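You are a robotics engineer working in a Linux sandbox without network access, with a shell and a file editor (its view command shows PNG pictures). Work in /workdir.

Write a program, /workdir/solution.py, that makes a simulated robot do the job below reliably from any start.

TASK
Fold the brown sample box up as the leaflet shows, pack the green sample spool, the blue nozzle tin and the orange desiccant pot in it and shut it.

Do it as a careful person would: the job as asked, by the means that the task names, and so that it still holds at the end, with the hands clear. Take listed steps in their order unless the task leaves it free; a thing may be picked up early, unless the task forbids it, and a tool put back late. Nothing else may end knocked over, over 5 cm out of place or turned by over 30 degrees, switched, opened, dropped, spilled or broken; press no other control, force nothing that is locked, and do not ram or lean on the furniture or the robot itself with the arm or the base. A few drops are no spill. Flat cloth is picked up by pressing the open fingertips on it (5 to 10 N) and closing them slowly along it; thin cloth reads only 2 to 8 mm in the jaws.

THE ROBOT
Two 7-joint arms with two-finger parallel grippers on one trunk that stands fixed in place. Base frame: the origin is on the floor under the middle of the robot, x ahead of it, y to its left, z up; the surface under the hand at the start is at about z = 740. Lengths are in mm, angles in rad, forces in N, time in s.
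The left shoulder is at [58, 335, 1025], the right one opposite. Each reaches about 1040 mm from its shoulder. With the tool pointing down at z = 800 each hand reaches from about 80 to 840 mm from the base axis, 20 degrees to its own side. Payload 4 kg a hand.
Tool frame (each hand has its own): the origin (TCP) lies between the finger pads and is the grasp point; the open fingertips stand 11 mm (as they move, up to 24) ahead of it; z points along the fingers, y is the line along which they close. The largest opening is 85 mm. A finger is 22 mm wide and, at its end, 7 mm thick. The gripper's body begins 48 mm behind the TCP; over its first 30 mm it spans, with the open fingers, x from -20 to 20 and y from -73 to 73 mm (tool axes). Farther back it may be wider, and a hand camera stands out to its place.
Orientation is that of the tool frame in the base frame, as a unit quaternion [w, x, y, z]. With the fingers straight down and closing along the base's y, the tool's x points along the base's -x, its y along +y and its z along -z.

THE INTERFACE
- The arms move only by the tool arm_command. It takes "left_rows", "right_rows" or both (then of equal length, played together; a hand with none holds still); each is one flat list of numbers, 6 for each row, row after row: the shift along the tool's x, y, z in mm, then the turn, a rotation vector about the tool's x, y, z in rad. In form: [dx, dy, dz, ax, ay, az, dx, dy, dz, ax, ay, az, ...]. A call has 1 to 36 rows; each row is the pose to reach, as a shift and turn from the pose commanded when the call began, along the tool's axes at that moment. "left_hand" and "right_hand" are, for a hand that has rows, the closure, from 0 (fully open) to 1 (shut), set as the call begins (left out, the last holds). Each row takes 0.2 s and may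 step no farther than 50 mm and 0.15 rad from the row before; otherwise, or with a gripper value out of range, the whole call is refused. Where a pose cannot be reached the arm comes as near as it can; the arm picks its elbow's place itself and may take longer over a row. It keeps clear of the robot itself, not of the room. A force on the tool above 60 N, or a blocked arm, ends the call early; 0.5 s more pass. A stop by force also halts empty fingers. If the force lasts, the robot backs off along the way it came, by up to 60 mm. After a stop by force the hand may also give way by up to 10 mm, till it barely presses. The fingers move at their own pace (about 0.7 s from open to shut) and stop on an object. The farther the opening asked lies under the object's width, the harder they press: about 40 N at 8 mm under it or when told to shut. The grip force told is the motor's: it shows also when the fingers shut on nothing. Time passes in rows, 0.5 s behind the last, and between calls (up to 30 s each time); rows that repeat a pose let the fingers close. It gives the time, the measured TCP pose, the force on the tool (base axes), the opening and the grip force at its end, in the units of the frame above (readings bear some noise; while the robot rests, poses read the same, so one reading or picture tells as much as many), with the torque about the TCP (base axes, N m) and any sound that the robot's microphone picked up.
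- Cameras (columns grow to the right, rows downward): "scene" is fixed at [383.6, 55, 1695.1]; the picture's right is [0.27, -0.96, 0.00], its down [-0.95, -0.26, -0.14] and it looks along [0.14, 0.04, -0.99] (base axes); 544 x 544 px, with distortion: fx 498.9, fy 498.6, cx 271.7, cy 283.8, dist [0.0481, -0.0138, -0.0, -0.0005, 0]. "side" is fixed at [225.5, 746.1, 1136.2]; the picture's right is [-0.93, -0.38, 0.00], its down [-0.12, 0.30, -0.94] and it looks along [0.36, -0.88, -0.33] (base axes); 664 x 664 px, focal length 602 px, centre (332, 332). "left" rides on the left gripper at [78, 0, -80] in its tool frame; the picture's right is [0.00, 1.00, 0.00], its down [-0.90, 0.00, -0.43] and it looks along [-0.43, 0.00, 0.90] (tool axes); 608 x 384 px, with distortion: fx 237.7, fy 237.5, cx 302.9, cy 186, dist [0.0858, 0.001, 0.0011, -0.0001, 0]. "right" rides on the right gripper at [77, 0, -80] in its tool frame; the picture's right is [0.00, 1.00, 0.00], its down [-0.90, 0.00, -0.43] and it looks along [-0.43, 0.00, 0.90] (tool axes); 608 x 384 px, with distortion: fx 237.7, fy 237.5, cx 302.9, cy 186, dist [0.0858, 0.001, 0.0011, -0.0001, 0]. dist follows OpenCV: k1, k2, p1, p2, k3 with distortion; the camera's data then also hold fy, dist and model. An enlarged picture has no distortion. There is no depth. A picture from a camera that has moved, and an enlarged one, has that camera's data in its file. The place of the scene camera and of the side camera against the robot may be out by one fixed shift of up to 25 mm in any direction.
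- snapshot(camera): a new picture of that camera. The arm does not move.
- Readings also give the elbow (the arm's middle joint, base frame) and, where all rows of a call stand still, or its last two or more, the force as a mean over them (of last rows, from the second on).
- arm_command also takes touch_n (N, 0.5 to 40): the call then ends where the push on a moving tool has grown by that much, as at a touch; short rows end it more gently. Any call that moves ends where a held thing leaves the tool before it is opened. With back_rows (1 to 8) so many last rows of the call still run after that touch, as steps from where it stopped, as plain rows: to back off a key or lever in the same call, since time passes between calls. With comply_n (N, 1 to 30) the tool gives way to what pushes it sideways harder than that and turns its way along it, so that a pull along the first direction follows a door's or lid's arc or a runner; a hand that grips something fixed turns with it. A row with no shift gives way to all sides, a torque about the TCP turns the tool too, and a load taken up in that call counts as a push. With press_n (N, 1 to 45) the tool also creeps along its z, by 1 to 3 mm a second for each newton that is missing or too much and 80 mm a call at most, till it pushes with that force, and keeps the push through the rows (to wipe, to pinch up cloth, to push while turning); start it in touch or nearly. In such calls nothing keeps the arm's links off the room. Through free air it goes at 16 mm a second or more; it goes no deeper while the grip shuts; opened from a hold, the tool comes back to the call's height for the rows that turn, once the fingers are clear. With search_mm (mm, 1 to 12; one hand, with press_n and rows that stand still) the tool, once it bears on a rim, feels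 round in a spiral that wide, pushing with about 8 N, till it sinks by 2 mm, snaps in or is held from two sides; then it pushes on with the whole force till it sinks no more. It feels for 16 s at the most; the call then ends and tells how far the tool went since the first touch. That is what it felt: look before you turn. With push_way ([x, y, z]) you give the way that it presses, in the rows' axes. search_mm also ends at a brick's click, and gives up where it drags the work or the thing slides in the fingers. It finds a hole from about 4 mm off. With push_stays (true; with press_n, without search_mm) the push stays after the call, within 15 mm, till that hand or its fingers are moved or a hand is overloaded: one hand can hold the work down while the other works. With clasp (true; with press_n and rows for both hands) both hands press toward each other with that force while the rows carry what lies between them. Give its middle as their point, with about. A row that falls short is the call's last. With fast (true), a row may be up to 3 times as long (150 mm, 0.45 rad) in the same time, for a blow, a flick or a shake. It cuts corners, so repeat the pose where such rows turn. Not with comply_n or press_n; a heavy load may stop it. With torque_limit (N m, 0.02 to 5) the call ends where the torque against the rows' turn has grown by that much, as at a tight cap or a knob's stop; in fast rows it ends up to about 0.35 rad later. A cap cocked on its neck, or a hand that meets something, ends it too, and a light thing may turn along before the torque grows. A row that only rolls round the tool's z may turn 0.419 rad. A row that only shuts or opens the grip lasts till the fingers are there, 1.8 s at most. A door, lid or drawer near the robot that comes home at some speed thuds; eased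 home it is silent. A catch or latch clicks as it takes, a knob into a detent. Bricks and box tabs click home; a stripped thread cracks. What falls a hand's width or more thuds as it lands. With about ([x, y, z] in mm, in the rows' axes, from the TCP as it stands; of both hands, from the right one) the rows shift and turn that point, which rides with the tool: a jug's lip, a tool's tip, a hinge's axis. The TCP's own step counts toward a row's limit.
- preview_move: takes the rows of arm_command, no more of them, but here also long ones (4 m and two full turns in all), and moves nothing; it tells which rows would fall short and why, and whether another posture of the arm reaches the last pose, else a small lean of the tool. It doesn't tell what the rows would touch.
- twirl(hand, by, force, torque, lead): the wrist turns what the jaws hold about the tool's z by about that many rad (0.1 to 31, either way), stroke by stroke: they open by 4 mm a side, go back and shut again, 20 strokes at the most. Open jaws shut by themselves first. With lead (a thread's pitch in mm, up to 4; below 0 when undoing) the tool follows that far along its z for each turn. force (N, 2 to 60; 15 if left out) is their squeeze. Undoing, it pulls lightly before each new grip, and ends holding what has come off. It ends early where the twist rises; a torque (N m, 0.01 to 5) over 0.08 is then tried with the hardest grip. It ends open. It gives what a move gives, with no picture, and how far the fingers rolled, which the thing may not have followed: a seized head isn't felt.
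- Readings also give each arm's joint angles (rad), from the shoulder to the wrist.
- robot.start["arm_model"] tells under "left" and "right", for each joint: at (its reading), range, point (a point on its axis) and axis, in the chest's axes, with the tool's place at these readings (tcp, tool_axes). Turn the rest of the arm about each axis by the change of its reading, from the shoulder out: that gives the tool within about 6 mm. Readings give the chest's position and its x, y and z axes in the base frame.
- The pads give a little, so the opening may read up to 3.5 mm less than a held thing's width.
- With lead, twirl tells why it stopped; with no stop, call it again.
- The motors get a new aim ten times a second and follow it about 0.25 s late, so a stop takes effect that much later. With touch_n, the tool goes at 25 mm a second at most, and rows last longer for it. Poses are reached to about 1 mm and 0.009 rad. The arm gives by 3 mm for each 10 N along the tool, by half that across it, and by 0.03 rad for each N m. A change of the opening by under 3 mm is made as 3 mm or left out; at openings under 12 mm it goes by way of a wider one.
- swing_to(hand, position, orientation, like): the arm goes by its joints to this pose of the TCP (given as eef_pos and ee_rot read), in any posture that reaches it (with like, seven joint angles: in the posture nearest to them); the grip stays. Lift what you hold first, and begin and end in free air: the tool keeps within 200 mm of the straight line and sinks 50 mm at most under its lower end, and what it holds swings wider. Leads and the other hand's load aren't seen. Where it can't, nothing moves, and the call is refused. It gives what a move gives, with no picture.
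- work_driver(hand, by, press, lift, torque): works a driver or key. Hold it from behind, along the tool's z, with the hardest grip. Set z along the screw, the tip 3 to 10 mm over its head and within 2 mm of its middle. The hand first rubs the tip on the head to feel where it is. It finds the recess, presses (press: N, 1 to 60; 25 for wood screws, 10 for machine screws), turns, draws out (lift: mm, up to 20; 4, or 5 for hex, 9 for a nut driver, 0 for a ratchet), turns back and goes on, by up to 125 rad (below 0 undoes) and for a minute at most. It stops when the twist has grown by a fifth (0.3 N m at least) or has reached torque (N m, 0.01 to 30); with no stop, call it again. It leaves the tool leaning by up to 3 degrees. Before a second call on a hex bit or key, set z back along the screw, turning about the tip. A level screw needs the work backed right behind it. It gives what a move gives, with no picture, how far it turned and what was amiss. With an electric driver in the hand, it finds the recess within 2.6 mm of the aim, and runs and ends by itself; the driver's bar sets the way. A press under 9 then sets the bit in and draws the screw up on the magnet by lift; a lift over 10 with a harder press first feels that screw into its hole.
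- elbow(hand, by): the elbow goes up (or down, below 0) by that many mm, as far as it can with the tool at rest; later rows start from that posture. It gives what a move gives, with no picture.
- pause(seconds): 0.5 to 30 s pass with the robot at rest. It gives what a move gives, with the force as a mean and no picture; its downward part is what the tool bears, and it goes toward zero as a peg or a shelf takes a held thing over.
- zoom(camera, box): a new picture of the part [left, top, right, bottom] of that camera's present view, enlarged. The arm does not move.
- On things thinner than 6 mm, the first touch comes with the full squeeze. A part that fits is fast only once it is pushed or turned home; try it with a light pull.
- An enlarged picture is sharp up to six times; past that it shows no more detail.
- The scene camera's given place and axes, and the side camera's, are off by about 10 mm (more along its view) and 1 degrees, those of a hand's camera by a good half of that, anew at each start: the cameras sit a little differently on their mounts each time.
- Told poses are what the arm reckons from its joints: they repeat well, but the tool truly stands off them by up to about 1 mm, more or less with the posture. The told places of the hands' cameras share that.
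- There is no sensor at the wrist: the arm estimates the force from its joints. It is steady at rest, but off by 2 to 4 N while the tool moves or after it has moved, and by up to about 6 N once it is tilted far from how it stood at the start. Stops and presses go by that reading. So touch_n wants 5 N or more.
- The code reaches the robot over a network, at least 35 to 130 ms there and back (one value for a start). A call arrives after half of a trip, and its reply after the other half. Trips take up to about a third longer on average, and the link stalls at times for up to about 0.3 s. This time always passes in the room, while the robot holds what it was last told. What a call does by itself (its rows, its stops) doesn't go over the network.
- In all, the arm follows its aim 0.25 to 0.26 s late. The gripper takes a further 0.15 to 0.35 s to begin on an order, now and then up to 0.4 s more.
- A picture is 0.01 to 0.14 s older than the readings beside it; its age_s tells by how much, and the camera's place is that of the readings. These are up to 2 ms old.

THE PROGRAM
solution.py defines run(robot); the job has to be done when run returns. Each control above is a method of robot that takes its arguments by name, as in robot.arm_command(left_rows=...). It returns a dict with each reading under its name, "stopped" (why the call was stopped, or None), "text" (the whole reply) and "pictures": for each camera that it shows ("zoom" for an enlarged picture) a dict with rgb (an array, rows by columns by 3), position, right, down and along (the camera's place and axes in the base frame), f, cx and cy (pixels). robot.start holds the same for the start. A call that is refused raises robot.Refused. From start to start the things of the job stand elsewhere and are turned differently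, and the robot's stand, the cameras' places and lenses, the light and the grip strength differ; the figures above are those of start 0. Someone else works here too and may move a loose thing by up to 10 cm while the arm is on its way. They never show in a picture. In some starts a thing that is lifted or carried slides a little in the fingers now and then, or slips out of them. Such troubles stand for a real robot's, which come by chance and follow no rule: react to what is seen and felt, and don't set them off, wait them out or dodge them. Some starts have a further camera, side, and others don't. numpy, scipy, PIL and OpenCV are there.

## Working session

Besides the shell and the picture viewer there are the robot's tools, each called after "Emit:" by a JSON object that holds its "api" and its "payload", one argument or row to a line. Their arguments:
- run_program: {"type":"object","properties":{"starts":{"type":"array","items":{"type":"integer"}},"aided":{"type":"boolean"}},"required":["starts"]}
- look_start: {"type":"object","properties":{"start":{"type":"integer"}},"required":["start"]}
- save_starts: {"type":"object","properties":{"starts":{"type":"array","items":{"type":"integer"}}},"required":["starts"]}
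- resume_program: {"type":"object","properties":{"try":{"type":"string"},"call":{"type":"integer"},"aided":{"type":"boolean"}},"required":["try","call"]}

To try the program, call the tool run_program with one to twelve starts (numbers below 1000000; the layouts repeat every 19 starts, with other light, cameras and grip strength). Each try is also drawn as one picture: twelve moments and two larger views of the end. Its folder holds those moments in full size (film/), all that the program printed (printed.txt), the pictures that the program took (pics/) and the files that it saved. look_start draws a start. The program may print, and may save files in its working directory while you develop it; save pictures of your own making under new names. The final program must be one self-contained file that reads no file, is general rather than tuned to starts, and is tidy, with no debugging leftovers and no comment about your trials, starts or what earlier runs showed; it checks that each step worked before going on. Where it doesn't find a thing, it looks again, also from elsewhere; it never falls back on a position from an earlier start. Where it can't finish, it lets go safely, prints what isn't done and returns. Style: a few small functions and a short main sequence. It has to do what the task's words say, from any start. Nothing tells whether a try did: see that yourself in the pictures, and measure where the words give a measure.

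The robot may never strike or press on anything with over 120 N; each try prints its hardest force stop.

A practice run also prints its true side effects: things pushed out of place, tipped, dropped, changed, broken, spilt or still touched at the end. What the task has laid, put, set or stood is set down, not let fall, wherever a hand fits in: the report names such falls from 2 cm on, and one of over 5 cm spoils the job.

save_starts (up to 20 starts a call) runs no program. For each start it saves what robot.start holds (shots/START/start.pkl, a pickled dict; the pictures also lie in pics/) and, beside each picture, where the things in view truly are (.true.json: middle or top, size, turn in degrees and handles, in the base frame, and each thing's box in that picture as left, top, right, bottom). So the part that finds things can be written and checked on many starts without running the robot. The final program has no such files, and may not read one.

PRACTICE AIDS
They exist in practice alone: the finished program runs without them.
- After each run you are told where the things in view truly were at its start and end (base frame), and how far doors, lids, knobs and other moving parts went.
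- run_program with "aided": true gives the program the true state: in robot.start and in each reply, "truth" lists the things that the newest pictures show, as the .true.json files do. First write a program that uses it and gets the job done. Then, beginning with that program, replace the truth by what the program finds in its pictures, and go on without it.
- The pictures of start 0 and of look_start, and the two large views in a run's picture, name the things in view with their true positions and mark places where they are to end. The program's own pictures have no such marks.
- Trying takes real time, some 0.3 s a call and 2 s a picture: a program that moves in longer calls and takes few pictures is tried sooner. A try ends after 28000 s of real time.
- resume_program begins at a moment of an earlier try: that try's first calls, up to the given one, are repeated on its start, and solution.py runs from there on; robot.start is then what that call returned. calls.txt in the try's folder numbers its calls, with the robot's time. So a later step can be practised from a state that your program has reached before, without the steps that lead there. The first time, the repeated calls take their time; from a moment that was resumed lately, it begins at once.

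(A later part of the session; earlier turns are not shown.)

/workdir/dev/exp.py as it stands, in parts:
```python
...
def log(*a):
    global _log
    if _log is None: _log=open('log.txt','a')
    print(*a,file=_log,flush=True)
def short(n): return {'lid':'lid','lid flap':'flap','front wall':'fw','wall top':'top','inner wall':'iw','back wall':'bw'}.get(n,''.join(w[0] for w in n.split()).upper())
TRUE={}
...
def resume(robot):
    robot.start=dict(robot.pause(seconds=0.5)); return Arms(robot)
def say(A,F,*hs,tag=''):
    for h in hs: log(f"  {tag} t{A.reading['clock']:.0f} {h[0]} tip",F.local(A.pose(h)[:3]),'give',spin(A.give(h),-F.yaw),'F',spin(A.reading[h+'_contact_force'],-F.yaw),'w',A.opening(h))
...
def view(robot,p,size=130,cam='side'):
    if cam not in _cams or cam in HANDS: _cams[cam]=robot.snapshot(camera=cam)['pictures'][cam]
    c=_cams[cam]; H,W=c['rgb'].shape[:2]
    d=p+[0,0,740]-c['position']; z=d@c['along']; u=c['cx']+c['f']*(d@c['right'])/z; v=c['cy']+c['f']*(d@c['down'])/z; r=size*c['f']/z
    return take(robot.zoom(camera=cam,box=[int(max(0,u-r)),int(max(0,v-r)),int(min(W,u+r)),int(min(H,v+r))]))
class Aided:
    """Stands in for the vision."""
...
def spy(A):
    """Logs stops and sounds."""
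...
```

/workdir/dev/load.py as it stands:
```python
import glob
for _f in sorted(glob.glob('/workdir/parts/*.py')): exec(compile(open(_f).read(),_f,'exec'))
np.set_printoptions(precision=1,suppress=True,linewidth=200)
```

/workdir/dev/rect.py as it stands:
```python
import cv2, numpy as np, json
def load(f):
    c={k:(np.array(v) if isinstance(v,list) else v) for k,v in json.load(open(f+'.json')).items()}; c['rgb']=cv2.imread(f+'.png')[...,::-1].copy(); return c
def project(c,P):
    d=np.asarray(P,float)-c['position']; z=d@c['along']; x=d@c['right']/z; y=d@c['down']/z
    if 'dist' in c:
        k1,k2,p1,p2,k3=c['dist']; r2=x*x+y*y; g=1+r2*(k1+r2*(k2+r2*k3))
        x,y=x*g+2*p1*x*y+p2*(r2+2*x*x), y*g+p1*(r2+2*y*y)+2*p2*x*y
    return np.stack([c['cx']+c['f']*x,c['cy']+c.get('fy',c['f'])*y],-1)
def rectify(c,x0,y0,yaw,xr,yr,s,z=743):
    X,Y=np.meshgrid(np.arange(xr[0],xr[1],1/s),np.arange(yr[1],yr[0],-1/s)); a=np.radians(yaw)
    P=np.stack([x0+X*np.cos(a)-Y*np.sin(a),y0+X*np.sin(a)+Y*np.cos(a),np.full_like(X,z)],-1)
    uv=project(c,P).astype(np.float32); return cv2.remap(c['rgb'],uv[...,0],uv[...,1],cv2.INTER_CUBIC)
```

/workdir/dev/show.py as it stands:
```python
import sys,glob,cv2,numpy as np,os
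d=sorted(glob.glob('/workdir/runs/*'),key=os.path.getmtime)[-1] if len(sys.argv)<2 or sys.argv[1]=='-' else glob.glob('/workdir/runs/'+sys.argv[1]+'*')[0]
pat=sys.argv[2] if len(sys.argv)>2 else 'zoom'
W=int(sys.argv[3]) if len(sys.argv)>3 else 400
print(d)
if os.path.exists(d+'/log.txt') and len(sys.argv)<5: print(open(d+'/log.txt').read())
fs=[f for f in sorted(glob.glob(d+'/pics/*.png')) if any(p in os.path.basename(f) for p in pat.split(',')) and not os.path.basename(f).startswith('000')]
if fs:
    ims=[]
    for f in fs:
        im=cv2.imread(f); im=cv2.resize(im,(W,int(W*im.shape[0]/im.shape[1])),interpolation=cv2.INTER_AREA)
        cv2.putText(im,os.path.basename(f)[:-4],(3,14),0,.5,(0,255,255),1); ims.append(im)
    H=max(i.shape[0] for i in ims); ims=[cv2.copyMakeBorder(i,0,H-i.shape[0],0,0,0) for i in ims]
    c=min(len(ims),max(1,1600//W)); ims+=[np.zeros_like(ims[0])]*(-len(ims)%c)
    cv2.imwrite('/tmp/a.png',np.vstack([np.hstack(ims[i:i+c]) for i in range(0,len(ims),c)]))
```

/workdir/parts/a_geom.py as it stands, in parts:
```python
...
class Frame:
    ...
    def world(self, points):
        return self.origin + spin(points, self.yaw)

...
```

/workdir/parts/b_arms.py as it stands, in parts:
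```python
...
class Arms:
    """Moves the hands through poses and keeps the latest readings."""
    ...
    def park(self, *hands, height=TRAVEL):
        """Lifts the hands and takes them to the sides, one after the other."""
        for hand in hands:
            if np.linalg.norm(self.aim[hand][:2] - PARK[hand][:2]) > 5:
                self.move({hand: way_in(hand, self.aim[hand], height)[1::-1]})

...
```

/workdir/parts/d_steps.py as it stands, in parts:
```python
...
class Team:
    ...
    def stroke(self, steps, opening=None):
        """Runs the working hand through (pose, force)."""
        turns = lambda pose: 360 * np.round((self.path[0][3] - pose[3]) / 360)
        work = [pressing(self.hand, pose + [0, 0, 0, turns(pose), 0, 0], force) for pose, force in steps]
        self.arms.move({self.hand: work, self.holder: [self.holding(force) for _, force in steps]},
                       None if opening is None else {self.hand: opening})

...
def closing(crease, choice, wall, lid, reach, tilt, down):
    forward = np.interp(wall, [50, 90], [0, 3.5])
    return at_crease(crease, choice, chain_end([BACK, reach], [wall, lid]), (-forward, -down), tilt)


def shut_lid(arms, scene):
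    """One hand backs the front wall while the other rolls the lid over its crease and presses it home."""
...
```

```bash
cd /workdir; python dev/show.py - zoom 400
```

```text
/workdir/runs/058_start10
 BOX [463.0, -95.0, 741.0] 6.0 0 fw=89 iw=89 LLW=90 LS=89 flap=101 RLW=100 top=90
  (62, 3, 11, 50, 0) t562 l tip [ -0.5 100.5  41.4] give [-1.3 -0.4  1.4] F [-0.8 -2.4  2.2] w 0.0
  (62, 3, 11, 50, 0) t562 r tip [ -0.5 -81.8  24.3] give [-0.1 -0.9  0.3] F [ 3.7 -0.2  0.5] w 0.0
     [463.0, -96.0, 741.0] 6.0 0 {'bw': 63.2, 'lid': 2.1, 'flap': 101.4, 'LLW': 90.5, 'RLW': 100.1, 'LBE': 87.1, 'RBE': 87.8, 'top': 89.7}
  (80, 20, 11, 35, 0) t564 l tip [-0.2 84.3 49.5] give [-1.   1.2  1.2] F [0.6 0.2 0.7] w 0.0
  (80, 20, 11, 35, 0) t564 r tip [ -0.1 -80.9  24. ] give [ 0.3 -1.2  0. ] F [ 3.8 -2.   0.6] w 0.0
     [463.0, -95.0, 742.0] 6.0 1 {'bw': 84.2, 'lid': 1.9, 'flap': 101.4, 'LLW': 90.5, 'RLW': 100.1, 'LBE': 89.0, 'RBE': 89.2, 'top': 89.7}
  (88, 30, 11, 25, 1) t565 l tip [-0.5 76.  51.3] give [-1.   1.7  1.7] F [0.6 3.4 0.4] w 0.0
  (88, 30, 11, 25, 1) t565 r tip [ -0.4 -82.4  24.3] give [ 0.1 -3.3  0.3] F [ 3.8 -5.6 -0.7] w 0.0
     [463.0, -97.0, 742.0] 6.0 1 {'bw': 90.7, 'lid': 5.4, 'flap': 101.4, 'LLW': 90.5, 'RLW': 100.1, 'LBE': 90.1, 'RBE': 90.1, 'top': 89.7}
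  (90, 45, 11, 15, 2) t566 l tip [-0.6 74.2 51.5] give [-0.8  3.7  2.1] F [1.  7.2 4.5] w 0.0
  (90, 45, 11, 15, 2) t566 r tip [ -0.2 -84.1  24.2] give [ 0.3 -5.1  0.3] F [ 0.9 -6.6 -0.1] w 0.0
     [463.0, -99.0, 741.0] 6.0 0 {'bw': 90.7, 'lid': 8.8, 'flap': 101.4, 'LLW': 90.5, 'RLW': 100.1, 'LBE': 90.3, 'RBE': 90.5, 'top': 89.7}
  (90, 60, 11, 8, 3) t567 l tip [ 0.  72.7 52.7] give [0.2 3.9 4.6] F [0.2 8.1 7.1] w 0.0
  (90, 60, 11, 8, 3) t567 r tip [ -0.2 -84.5  24.2] give [ 0.3 -5.5  0.3] F [ 3.1 -7.2 -0.9] w 0.0
     [464.0, -100.0, 741.0] 6.0 0 {'bw': 90.9, 'lid': 13.7, 'flap': 101.4, 'LLW': 90.5, 'RLW': 100.1, 'LBE': 94.7, 'RBE': 94.9, 'top': 89.7}
  (90, 75, 12, 0, 4) t568 l tip [-0.  70.8 53.4] give [0.5 4.2 6.6] F [-0.6 10.1 13. ] w 0.0
  (90, 75, 12, 0, 4) t568 r tip [ -0.1 -84.6  24.2] give [ 0.4 -5.7  0.3] F [ 2.7 -7.9 -0.9] w 0.0
     [464.0, -100.0, 741.0] 6.0 0 {'bw': 91.4, 'lid': 21.7, 'flap': 101.4, 'LLW': 90.5, 'RLW': 100.1, 'LBE': 104.9, 'RBE': 105.0, 'top': 89.7}
  (90, 88, 26, 0, 3) t569 l tip [-1.9 52.4 49.5] give [-1.4  0.6  4.3] F [0.8 3.2 5.2] w 0.0
  (90, 88, 26, 0, 3) t569 r tip [ -0.3 -82.3  24.4] give [ 0.2 -3.3  0.4] F [ 2.8 -6.7  4.1] w 0.0
     [463.0, -97.0, 741.0] 7.0 0 {'bw': 91.4, 'lid': 76.6, 'flap': 101.4, 'LLW': 90.5, 'RLW': 100.1, 'LBE': 106.1, 'RBE': 106.3, 'top': 89.7}
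  (90, 91, 50, 0, 2) t570 l tip [-2.2 27.  46.6] give [-1.8 -0.5  2.7] F [1.8 1.7 3.7] w 0.0
  (90, 91, 50, 0, 2) t570 r tip [ -0.2 -79.8  24. ] give [ 0.2 -0.9  0.1] F [ 4.4 -3.5  3.9] w 0.0
     [462.0, -94.0, 741.0] 7.0 0 {'bw': 90.7, 'lid': 86.6, 'flap': 101.3, 'LLW': 90.5, 'RLW': 100.1, 'LBE': 91.2, 'RBE': 91.4, 'top': 89.4}
  (90, 91, 100, 0, 2) t571 l tip [ -2.4 -22.6  44.4] give [-2.   0.   1.3] F [0.6 1.1 2.5] w 0.0
  (90, 91, 100, 0, 2) t571 r tip [ -1.  -79.1  23.6] give [-0.6 -0.1 -0.3] F [ 4.2 -1.3  2. ] w 0.0
     [462.0, -94.0, 741.0] 7.0 0 {'bw': 90.6, 'lid': 89.2, 'flap': 101.3, 'LLW': 90.5, 'RLW': 100.1, 'LBE': 90.0, 'top': 89.4}
  held t577 l tip [ -2.3 -22.4  45.1] give [-1.9  0.2  2. ] F [0.8 0.3 3.2] w 0.0
  held t577 r tip [ -0.7 -79.4  23.6] give [-0.3 -0.4 -0.3] F [ 4.1 -0.9  2.1] w 0.0
     [462.0, -94.0, 741.0] 7.0 0 {'bw': 90.6, 'lid': 88.9, 'flap': 101.3, 'LLW': 90.5, 'RLW': 100.1, 'LBE': 90.0, 'top': 89.4}
  off t583 l tip [-60.9 504.3 170.3] give [-0.3  0.2  0.3] F [ 1.5 -1.2  0.9] w 0.0
  off t583 r tip [-145.1 -291.9  169.9] give [-0.8 -0.3 -0.1] F [0.8 1.  0.4] w 0.0
     [462.0, -93.0, 741.0] 7.0 0 {'lid': 52.0, 'flap': 101.3, 'LLW': 90.5, 'LBE': 85.9, 'top': 89.4}
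  later t594 l tip [-61.  504.5 170.3] give [-0.4  0.4  0.3] F [ 1.4 -1.2  0.9] w 0.0
  later t594 r tip [-144.7 -291.6  169.7] give [-0.4 -0.1 -0.3] F [ 0.9  1.9 -0.1] w 0.0
     [462.0, -93.0, 741.0] 7.0 0 {'lid': 52.0, 'flap': 101.3, 'LLW': 90.5, 'LBE': 85.9, 'top': 89.4}
```

View /tmp/a.png

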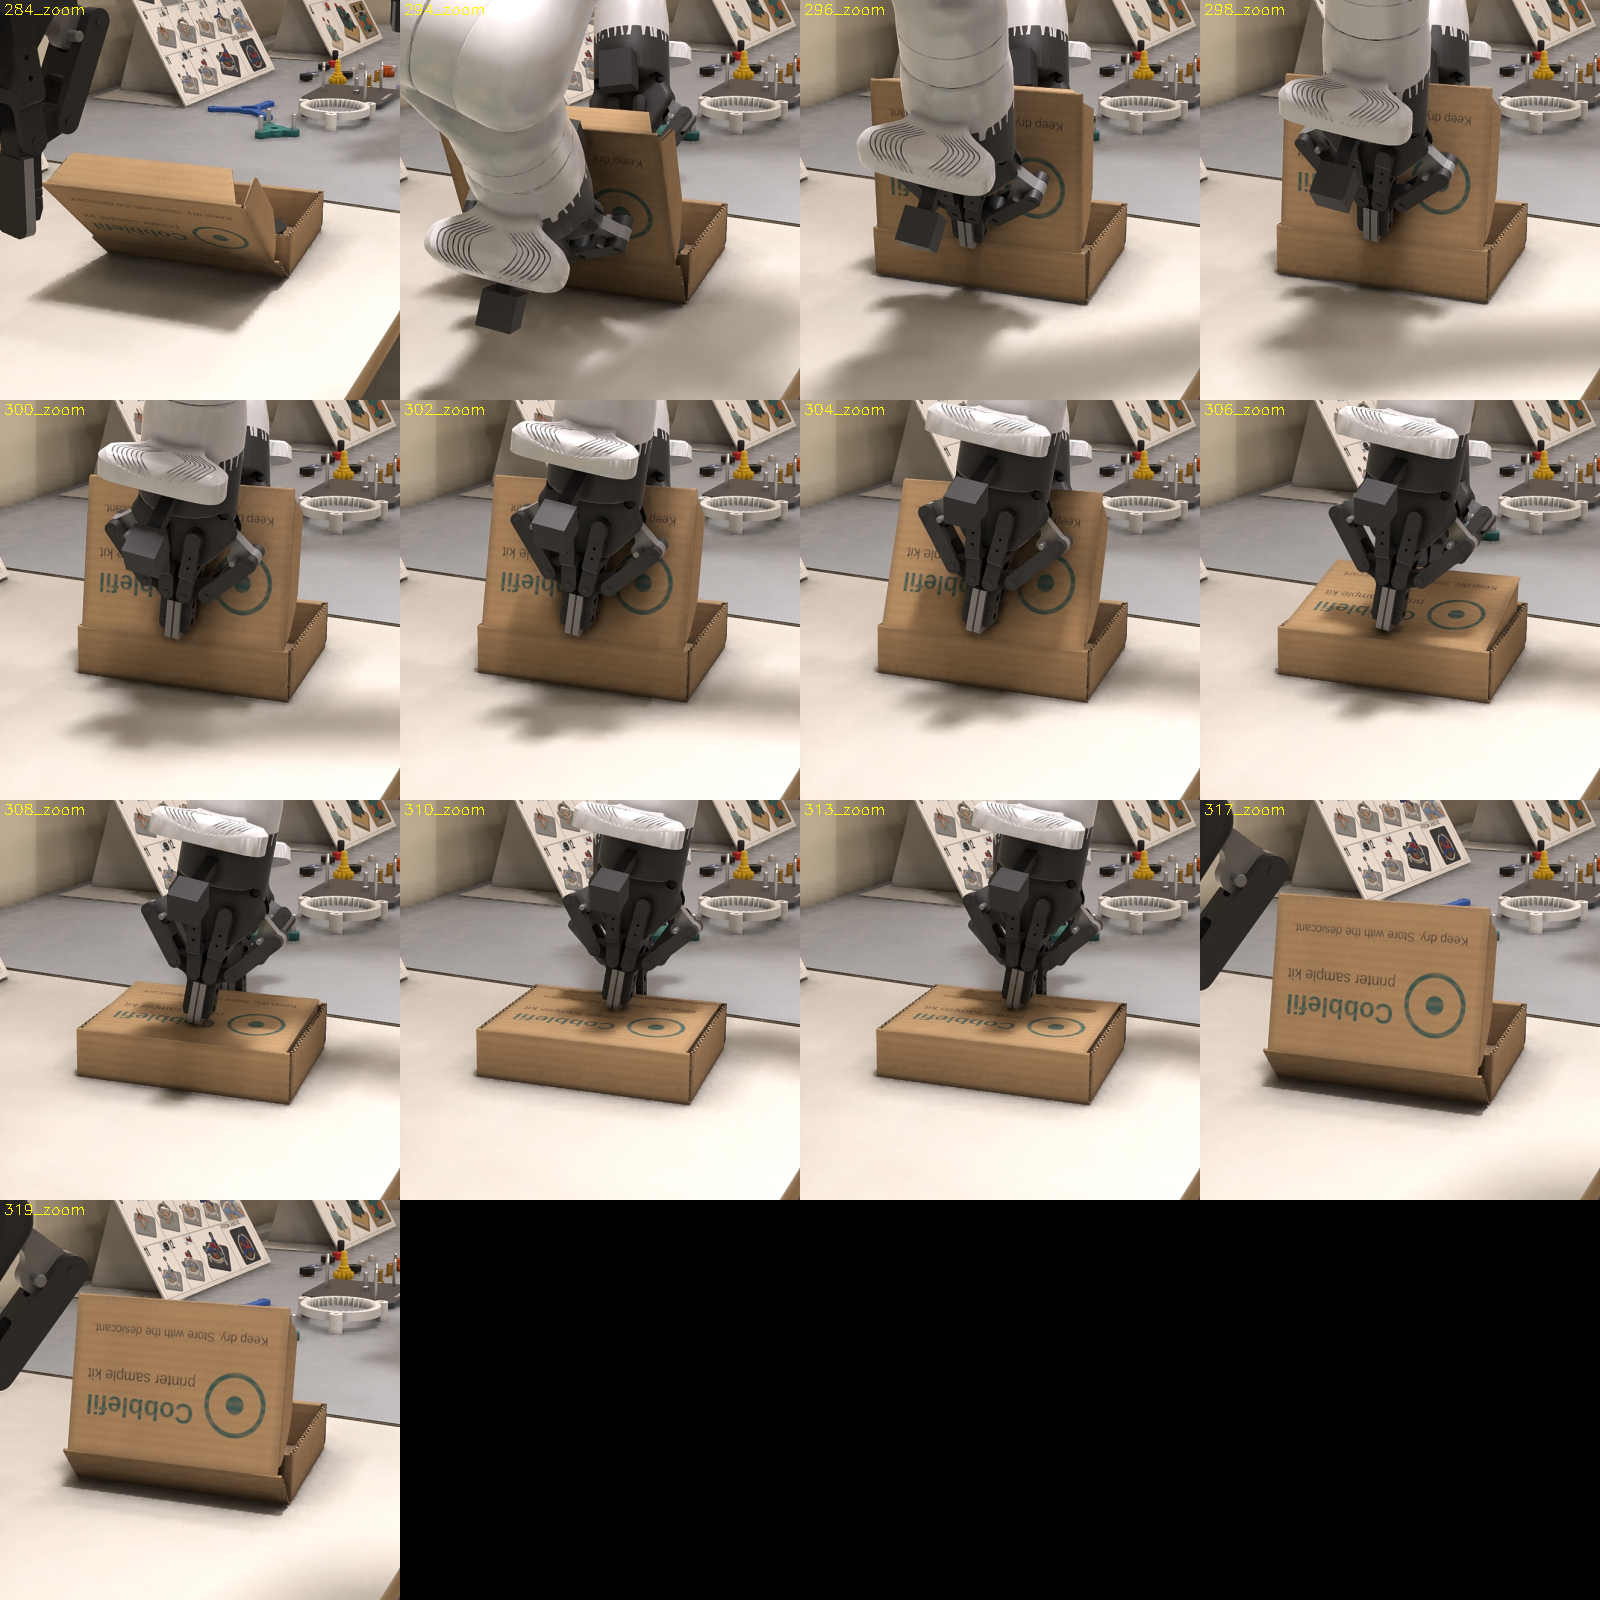

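```bash
cd /workdir; tail -16 runs/058_start10/calls.txt
cat > solution.py <<'E'
import sys; sys.path.insert(0,'/workdir/dev')
from exp import *
def run(robot):
    A=spy(resume(robot)); S=Aided(robot); F=S.box
    def lk(t):
        say(A,F,*HANDS,tag=t); new=view(robot,F.world([0,0,30]),140); b=TRUE['brown sample box']
        log('    ',b['centre'],b['yaw'],b['tilt'],{short(n):new[n]['now'] for n in ('back wall','lid','lid flap','left lid wing','right lid wing','left back ear','right back ear','wall top','inner wall') if n in new})
    T,crease=shut_lid(A,S)
    try:
      T.stroke([closing(crease,T.choice,*c) for c in CLOSE]); lk('shut')
      for f in (6,12,20,30):
        T.stroke([closing(crease,T.choice,90,91,118,0,f)]*3); lk(f'press {f}')
      for a in (91,89,86,82,76,70):
        T.stroke([closing(crease,T.choice,90,a,118,0,0)]*2); lk(f'up {a}')
    except Trouble as e: log(e)
    T.height=95; T.end(); lk('off')
E
```

```text
253 567.9 s arm_command
254 568.0 s zoom
255 568.8 s arm_command
256 568.9 s zoom
257 569.8 s arm_command
258 569.9 s zoom
259 570.9 s arm_command
260 571.0 s zoom
261 576.6 s pause
262 576.7 s zoom
263 580.1 s arm_command
264 581.0 s arm_command
265 583.3 s arm_command
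266 583.4 s zoom
267 594.0 s pause
268 594.1 s zoom
```

Emit:
{"api": "resume_program", "payload": {
  "try": "057_start10",
  "call": 234,
  "aided": true
}}

```text
start 10: the program ran to its end; ended at 584 s after 34 calls; force stops 0; side effects: none; picture: runs/059_start10/film.png
truly, at the start (base frame, mm): brown sample box middle [417.0, 4.0, 741.0], turned -88.0 degrees; green sample spool middle [490.0, 235.0, 752.0], turned 70.0 degrees; brown sample box inside top [419.0, 4.0, 743.0], turned -88.0 degrees; blue nozzle tin middle [339.0, -200.0, 750.0], turned 106.0 degrees; orange desiccant pot middle [449.0, -205.0, 754.0], turned -25.0 degrees; brown sample box left back ear middle [502.0, 119.0, 741.0], turned to 0.0 degrees (shut 90.0, open 0.0); brown sample box left lid wing middle [590.0, 112.0, 741.0], turned to 0.0 degrees (shut 90.0, open 0.0); brown sample box left side middle [413.0, 116.0, 741.0], turned to 0.0 degrees (shut 90.0, open 0.0); brown sample box right back ear middle [510.0, -105.0, 741.0], turned to 0.0 degrees (shut 90.0, open 0.0); brown sample box back wall middle [507.0, 7.0, 741.0], turned to -0.0 degrees (shut 90.0, open 0.0); brown sample box lid middle [591.0, 10.0, 741.0], turned to -0.0 degrees (shut 90.0, open 0.0); brown sample box right side middle [421.0, -108.0, 741.0], turned to 0.0 degrees (shut 90.0, open 0.0); brown sample box right lid wing middle [597.0, -92.0, 741.0], turned to 0.0 degrees (shut 90.0, open 0.0); brown sample box lid flap middle [671.0, 13.0, 741.0], turned to 0.0 degrees (shut 90.0, open 0.0); brown sample box right front ear middle [329.0, -111.0, 741.0], turned to -0.0 degrees (shut 90.0, open 0.0); brown sample box left front ear middle [322.0, 113.0, 741.0], turned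 to -0.0 degrees (shut 90.0, open 0.0)
truly, at the end (base frame, mm): brown sample box middle [461.0, -93.0, 741.0], turned 8.0 degrees; green sample spool middle [414.0, -88.0, 755.0], turned 157.0 degrees; brown sample box inside top [461.0, -91.0, 743.0], turned 8.0 degrees; blue nozzle tin middle [469.0, -83.0, 753.0], turned -83.0 degrees; orange desiccant pot middle [314.0, -369.0, 754.0], turned -168.0 degrees; yellow cloth middle [512.0, 529.0, 758.0], its own corners [[441.0, 600.0, 743.0], [511.0, 522.0, 743.0], [637.0, 484.0, 743.0], [444.0, 516.0, 743.0]], 25% lying open; brown sample box wall top middle [470.0, -158.0, 783.0], turned to 89.1 degrees (shut 90.0, open 0.0); brown sample box front wall middle [470.0, -161.0, 762.0], turned to 89.3 degrees (shut 90.0, open 0.0); brown sample box inner wall middle [469.0, -154.0, 762.0], turned to 89.9 degrees (shut 90.0, open 0.0); planet carrier middle [569.0, -546.0, 758.0], turned -81.0 degrees; brown sample box left side middle [370.0, -105.0, 762.0], turned to 89.4 degrees (shut 90.0, open 0.0); ring gear middle [529.0, -672.0, 754.0], turned -108.0 degrees; brown sample box lid flap middle [455.0, -46.0, 890.0], turned to 101.3 degrees (shut 90.0, open 0.0); brown sample box left lid wing middle [367.0, -42.0, 834.0], turned to 90.5 degrees (shut 90.0, open 0.0); brown sample box left back ear middle [384.0, -35.0, 762.0], turned to 86.2 degrees (shut 90.0, open 0.0); brown sample box lid middle [451.0, -15.0, 835.0], turned to 54.4 degrees (shut 90.0, open 0.0)
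truly, parts that move: brown sample box left back ear turns from 90 (shut) to 0 (open) degrees: 0 at the start, 0 to 90 on the way, 86.2 at the end; brown sample box left lid wing turns from 90 (shut) to 0 (open) degrees: 0 at the start, 0 to 90.5 on the way, 90.5 at the end; brown sample box left side turns from 90 (shut) to 0 (open) degrees: 0 at the start, 0 to 89.4 on the way, 89.4 at the end; brown sample box right back ear turns from 90 (shut) to 0 (open) degrees: 0 at the start, 0 to 86.8 on the way, 86.8 at the end; brown sample box back wall turns from 90 (shut) to 0 (open) degrees: -0 at the start, -0 to 90.6 on the way, 51 at the end; brown sample box lid turns from 90 (shut) to 0 (open) degrees: -0 at the start, -0 to 93.2 on the way, 54.4 at the end; brown sample box right side turns from 90 (shut) to 0 (open) degrees: 0 at the start, 0 to 90.4 on the way, 90.2 at the end; brown sample box right lid wing turns from 90 (shut) to 0 (open) degrees: 0 at the start, 0 to 100.1 on the way, 100 at the end
```

```bash
cd /workdir; python dev/show.py - zoom 400
```

```text
/workdir/runs/059_start10
 BOX [463.0, -95.0, 741.0] 6.0 0 fw=89 iw=89 LLW=90 LS=89 flap=101 RLW=100 top=90
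  shut t565 l tip [ -2.1 -22.5  44.5] give [-1.7  0.1  1.4] F [ 0.5 -1.1  1.5] w 0.0
  shut t565 r tip [ -0.5 -79.3  24.2] give [-0.  -0.3  0.3] F [ 2.4 -0.3  1. ] w 0.0
     [461.0, -93.0, 741.0] 8.0 0 {'bw': 90.6, 'lid': 89.3, 'flap': 101.2, 'LLW': 90.5, 'RLW': 100.1, 'LBE': 90.0, 'top': 89.1, 'iw': 89.9}
  press 6 t566 l tip [ -2.7 -40.5  41.7] give [-1.7 -0.8  1.8] F [ 0.4 -0.4  2.6] w 0.0
  press 6 t566 r tip [ -0.2 -79.6  24.1] give [ 0.2 -0.6  0.2] F [ 2.4 -0.2  1. ] w 0.0
     [461.0, -93.0, 741.0] 8.0 0 {'bw': 90.5, 'lid': 90.9, 'flap': 101.2, 'LLW': 90.5, 'RLW': 100.1, 'LBE': 89.9, 'top': 89.1, 'iw': 89.9}
  press 12 t568 l tip [ -3.2 -38.7  38.4] give [-1.4 -0.5  2.7] F [ 2.7 -0.1  4.3] w 0.0
  press 12 t568 r tip [ -0.3 -79.6  24.1] give [ 0.1 -0.6  0.2] F [ 2.4 -0.3  0.9] w 0.0
     [461.0, -93.0, 741.0] 8.0 0 {'bw': 90.4, 'lid': 92.8, 'flap': 101.2, 'LLW': 90.5, 'RLW': 100.1, 'LBE': 89.8, 'top': 89.1, 'iw': 89.9}
  press 20 t569 l tip [ -3.3 -38.6  38. ] give [-0.3 -2.3  7.8] F [ 3.3 -1.3 11.3] w 0.0
  press 20 t569 r tip [ -0.4 -79.6  24.2] give [ 0.  -0.6  0.3] F [ 2.4 -0.3  1. ] w 0.0
     [461.0, -93.0, 741.0] 8.0 0 {'bw': 90.4, 'lid': 93.0, 'flap': 101.2, 'LLW': 90.5, 'RLW': 100.1, 'LBE': 89.7, 'top': 89.1, 'iw': 89.9}
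  press 30 t570 l tip [ -3.3 -38.4  37.7] give [ 1.  -4.4 14.6] F [ 3.6 -3.9 20.7] w 0.0
  press 30 t570 r tip [ -0.4 -79.6  24.2] give [ 0.  -0.6  0.3] F [ 2.4 -0.2  1. ] w 0.0
     [461.0, -93.0, 741.0] 8.0 0 {'bw': 90.1, 'lid': 93.2, 'flap': 101.3, 'LLW': 90.5, 'RLW': 100.0, 'LBE': 89.6, 'top': 89.1, 'iw': 89.9}
  up 91 t571 l tip [ -1.3 -40.2  45.6] give [-1.1  0.9  1.5] F [ 1.1 -1.6  2.7] w 0.0
  up 91 t571 r tip [ -0.3 -79.6  24.1] give [ 0.1 -0.6  0.2] F [ 2.5 -0.2  0.9] w 0.0
     [461.0, -93.0, 741.0] 8.0 0 {'bw': 89.3, 'lid': 90.1, 'flap': 101.3, 'LLW': 90.5, 'RLW': 100.0, 'LBE': 89.5, 'top': 89.1, 'iw': 89.9}
  up 89 t572 l tip [ -2.3 -41.4  49.6] give [-2.1 -0.4  1.3] F [ 0.3 -2.   2. ] w 0.0
  up 89 t572 r tip [ -0.3 -79.6  24.1] give [ 0.1 -0.6  0.2] F [ 2.4 -0.2  1. ] w 0.0
     [461.0, -93.0, 741.0] 8.0 0 {'bw': 88.4, 'lid': 89.0, 'flap': 101.3, 'LLW': 90.5, 'RLW': 100.0, 'LBE': 89.4, 'top': 89.1, 'iw': 89.9}
  up 86 t574 l tip [ -1.8 -41.   56.4] give [-1.7 -0.3  2. ] F [ 1.  -0.7  0.9] w 0.0
  up 86 t574 r tip [ -0.3 -79.6  24.1] give [ 0.1 -0.6  0.2] F [ 2.6 -0.3  0.9] w 0.0
     [461.0, -93.0, 741.0] 8.0 0 {'bw': 87.8, 'lid': 86.7, 'flap': 101.3, 'LLW': 90.5, 'RLW': 100.0, 'LBE': 89.3, 'top': 89.1, 'iw': 89.9}
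  up 82 t575 l tip [ -1.4 -39.4  64.5] give [-1.2  0.3  1.9] F [1.  0.2 2.1] w 0.0
  up 82 t575 r tip [ -0.3 -79.6  24.1] give [ 0.1 -0.6  0.2] F [ 2.5 -0.2  1. ] w 0.0
     [461.0, -93.0, 741.0] 8.0 0 {'bw': 86.0, 'lid': 84.7, 'flap': 101.3, 'LLW': 90.5, 'RLW': 100.0, 'LBE': 89.2, 'top': 89.1, 'iw': 89.9}
  up 76 t576 l tip [ -1.7 -37.3  76.2] give [-1.5 -0.1  1.5] F [ 0.5 -0.4  1.5] w 0.0
  up 76 t576 r tip [ -0.3 -79.6  24.1] give [ 0.1 -0.6  0.2] F [ 2.5 -0.3  0.9] w 0.0
     [461.0, -93.0, 741.0] 8.0 0 {'bw': 85.3, 'lid': 80.1, 'flap': 101.3, 'LLW': 90.5, 'RLW': 100.0, 'LBE': 89.1, 'top': 89.1, 'iw': 89.9}
  up 70 t577 l tip [ -1.7 -33.7  88.5] give [-1.5 -0.2  2. ] F [ 0.9 -0.4  2.9] w 0.0
  up 70 t577 r tip [ -0.3 -79.6  24.1] give [ 0.1 -0.6  0.2] F [ 2.5 -0.3  1. ] w 0.0
     [461.0, -93.0, 741.0] 8.0 0 {'bw': 84.4, 'lid': 75.3, 'flap': 101.3, 'LLW': 90.5, 'RLW': 100.0, 'LBE': 89.1, 'top': 89.1, 'iw': 89.9}
  off t584 l tip [-61.3 504.  170.2] give [-0.6 -0.1  0.2] F [ 0.7 -0.3  1.4] w 0.0
  off t584 r tip [-145.1 -292.3  170.6] give [-0.9 -0.7  0.6] F [2.3 2.  1.2] w 0.0
     [461.0, -93.0, 741.0] 8.0 0 {'lid': 54.4, 'flap': 101.3, 'LLW': 90.5, 'LBE': 86.2, 'top': 89.1, 'iw': 89.9}
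```

View /tmp/a.png

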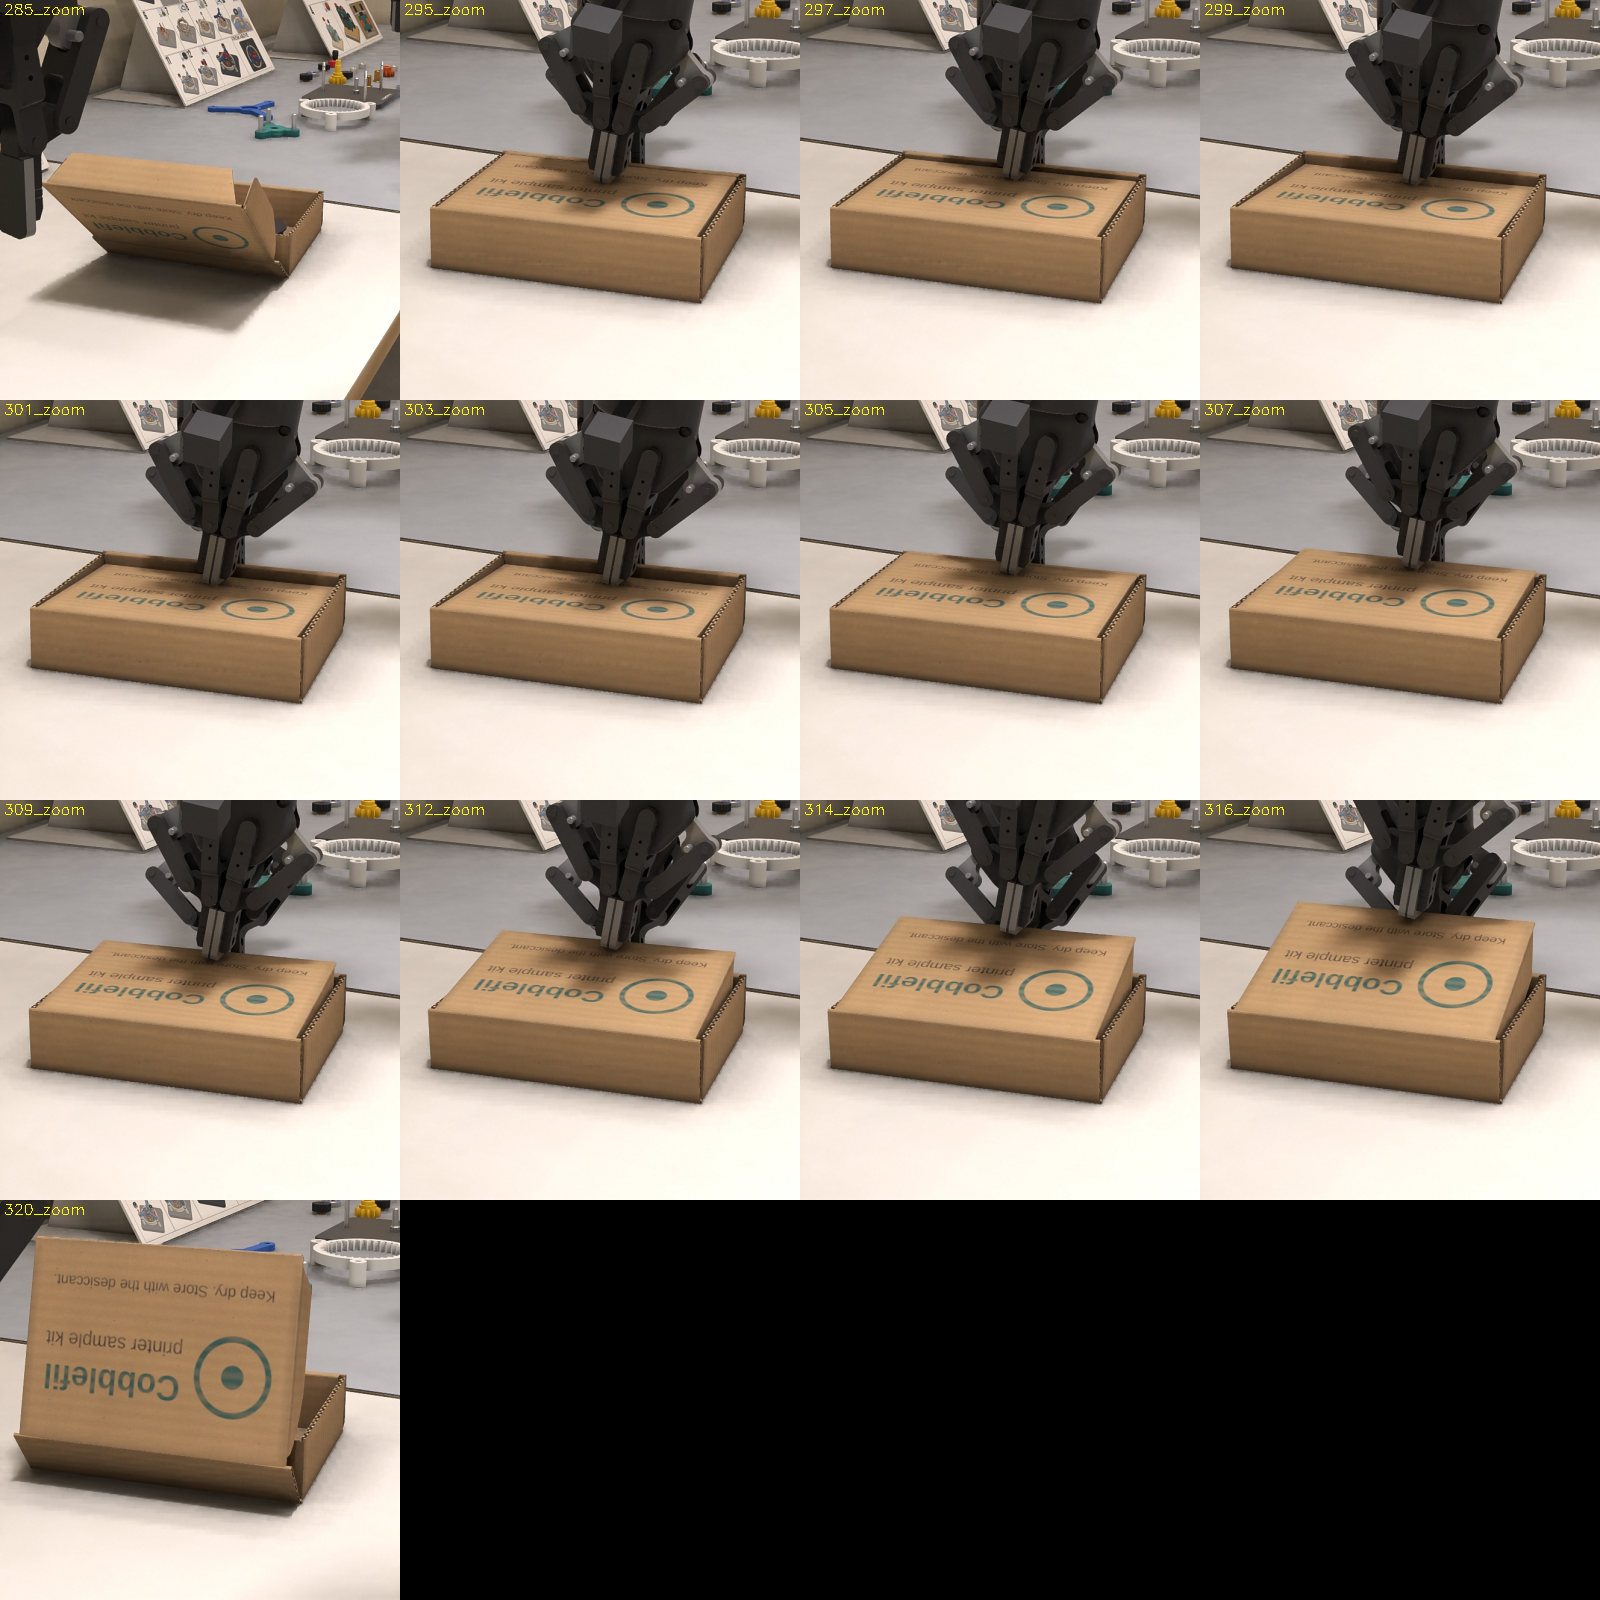

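```bash
cd /workdir
ls runs/0{01,02,03,04,05}*/pics | head -60; python - <<'E'
import json,glob
for f in sorted(glob.glob('/workdir/runs/00*/pics/*zoom.json'))[:40]:
    c=json.load(open(f)); print(f[14:],[round(x) for x in c['position']],round(c['f']))
E
```

```text
runs/002_start0/pics:
000_left.json
000_left.png
000_right.json
000_right.png
000_scene.json
000_scene.png
000_side.json
000_side.png
001_zoom.json
001_zoom.png
002_zoom.json
002_zoom.png
003_zoom.json
003_zoom.png
004_zoom.json
004_zoom.png
005_zoom.json
005_zoom.png

runs/003_start14/pics:
000_left.json
000_left.png
000_right.json
000_right.png
000_scene.json
000_scene.png
000_side.json
000_side.png
001_zoom.json
001_zoom.png
002_zoom.json
002_zoom.png
003_zoom.json
003_zoom.png
004_zoom.json
004_zoom.png
005_zoom.json
005_zoom.png
006_zoom.json
006_zoom.png
007_zoom.json
007_zoom.png
008_zoom.json
008_zoom.png
009_zoom.json
009_zoom.png
010_zoom.json
010_zoom.png

runs/004_start0/pics:
000_left.json
000_left.png
000_right.json
000_right.png
000_scene.json
000_scene.png
000_side.json
000_side.png
003_side.json
002_start0/pics/001_zoom.json [384, 55, 1695] 1818
002_start0/pics/002_zoom.json [384, 55, 1695] 1827
002_start0/pics/003_zoom.json [384, 55, 1695] 1047
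002_start0/pics/004_zoom.json [226, 746, 1136] 1537
002_start0/pics/005_zoom.json [226, 746, 1136] 1051
003_start14/pics/001_zoom.json [206, 128, 1980] 4550
003_start14/pics/002_zoom.json [206, 128, 1980] 4541
003_start14/pics/003_zoom.json [206, 128, 1980] 4541
003_start14/pics/004_zoom.json [206, 128, 1980] 4541
003_start14/pics/005_zoom.json [206, 128, 1980] 4541
003_start14/pics/006_zoom.json [206, 128, 1980] 4537
003_start14/pics/007_zoom.json [206, 128, 1980] 4533
003_start14/pics/008_zoom.json [206, 128, 1980] 4537
003_start14/pics/009_zoom.json [206, 128, 1980] 4533
003_start14/pics/010_zoom.json [206, 128, 1980] 4533
004_start0/pics/005_zoom.json [226, 746, 1136] 1480
005_start14/pics/010_zoom.json [85, -924, 1332] 3171
005_start14/pics/028_zoom.json [85, -924, 1332] 3171
006_start6/pics/013_zoom.json [209, 823, 1194] 2117
006_start6/pics/029_zoom.json [209, 823, 1194] 2117
007_start6/pics/020_zoom.json [209, 823, 1194] 2117
007_start6/pics/049_zoom.json [209, 823, 1194] 2117
008_start6/pics/019_zoom.json [209, 823, 1194] 2117
008_start6/pics/044_zoom.json [209, 823, 1194] 2117
009_start6/pics/024_zoom.json [209, 823, 1194] 2117
009_start6/pics/049_zoom.json [209, 823, 1194] 2117ls: cannot access 'runs/001*/pics': No such file or directory
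```

```bash
cd /workdir; python - <<'E'
import sys; sys.path.insert(0,'dev')
from rect import *
import glob
out=None
for f in sorted(glob.glob('runs/003_start14/pics/*zoom.png')):
    c=load(f[:-4]); im=rectify(c,509,13,-95,(-160,160),(-180,300),3)
    m=im.sum(2)>0
    out=im if out is None else np.where((m&(out.sum(2)==0))[...,None],im,out)
cv2.imwrite('/tmp/a.png',out[...,::-1])
E
```

```text
(no output)
```

View /tmp/a.png

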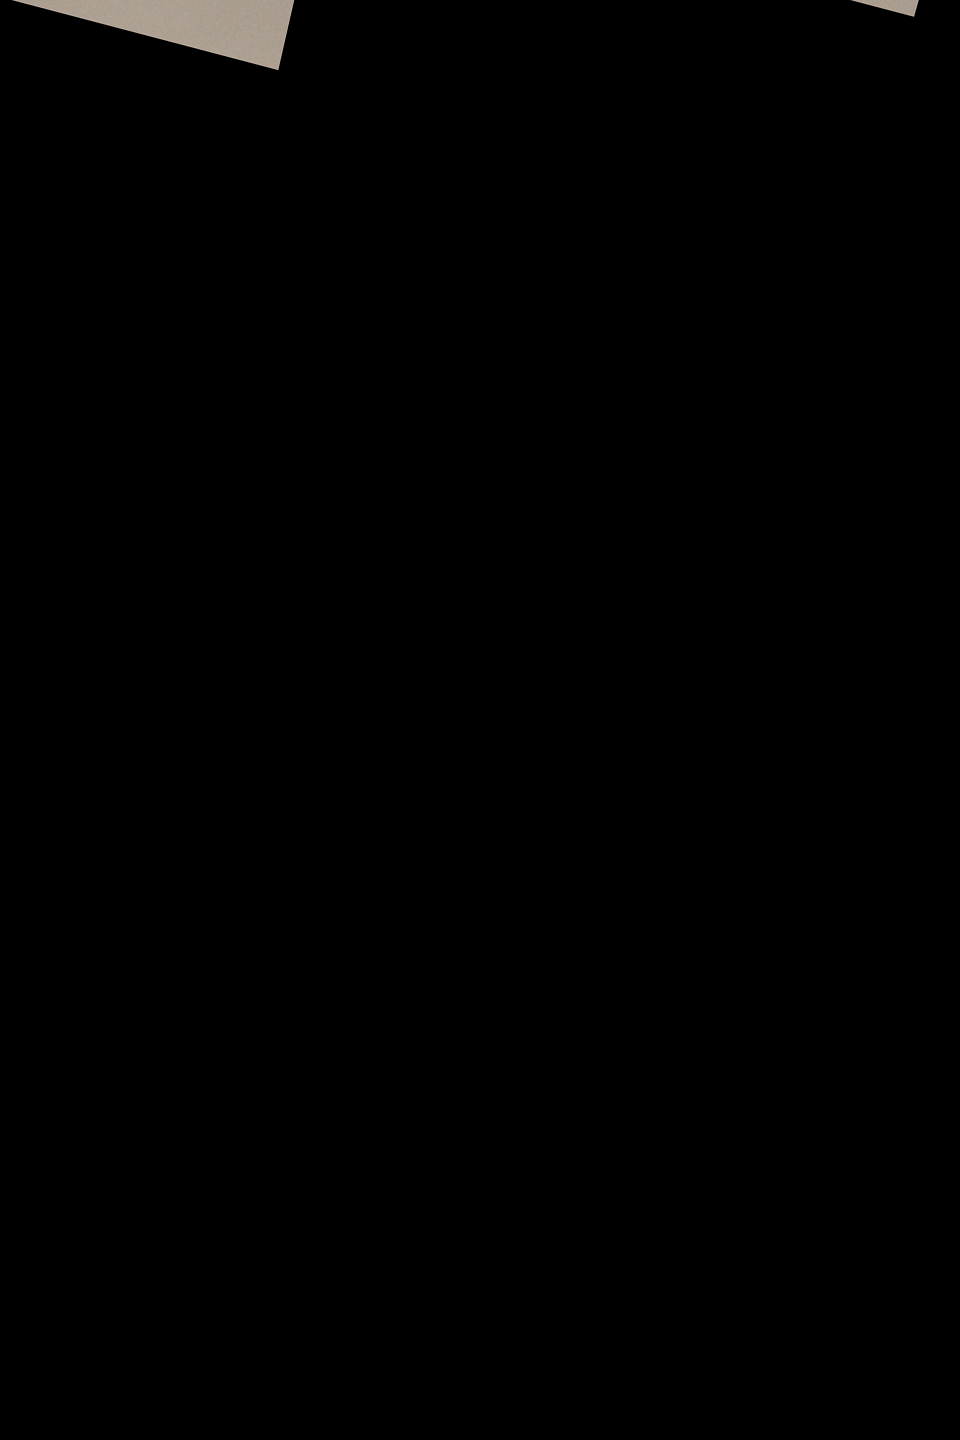

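```bash
cd /workdir; python - <<'E'
import sys; sys.path.insert(0,'dev')
from rect import *
import glob
ims=[rectify(load(f'runs/002_start0/pics/00{i}_zoom'),439,18,-63,(-160,160),(-180,300),2) for i in (2,4)]
cv2.imwrite('/tmp/a.png',np.hstack(ims)[...,::-1])
E
```

```text
(no output)
```

View /tmp/a.png

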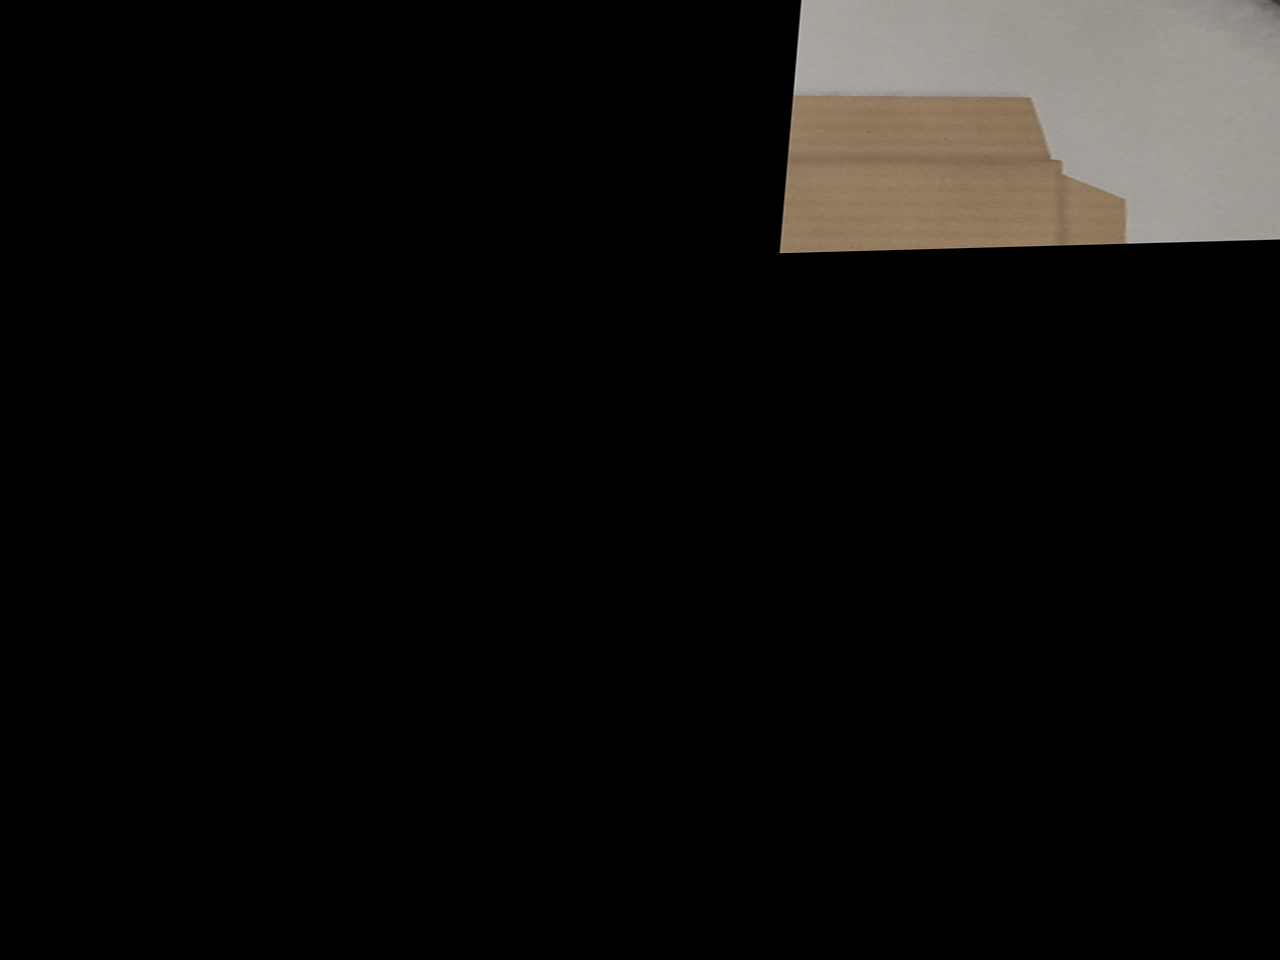

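```bash
cd /workdir; cat > solution.py <<'E'
import sys; sys.path.insert(0,'/workdir/dev')
from exp import *
def run(robot):
    A=spy(Arms(robot)); A.park(*HANDS); S=Aided(robot); F=S.box
    view(robot,F.world([0,57,0]),250,'scene')
    for p in ([-70,170,0],[70,170,0],[-70,-70,0],[70,-70,0],[-70,60,0],[70,60,0]): view(robot,F.world(p),115,'scene')
E
```

```text
(no output)
```

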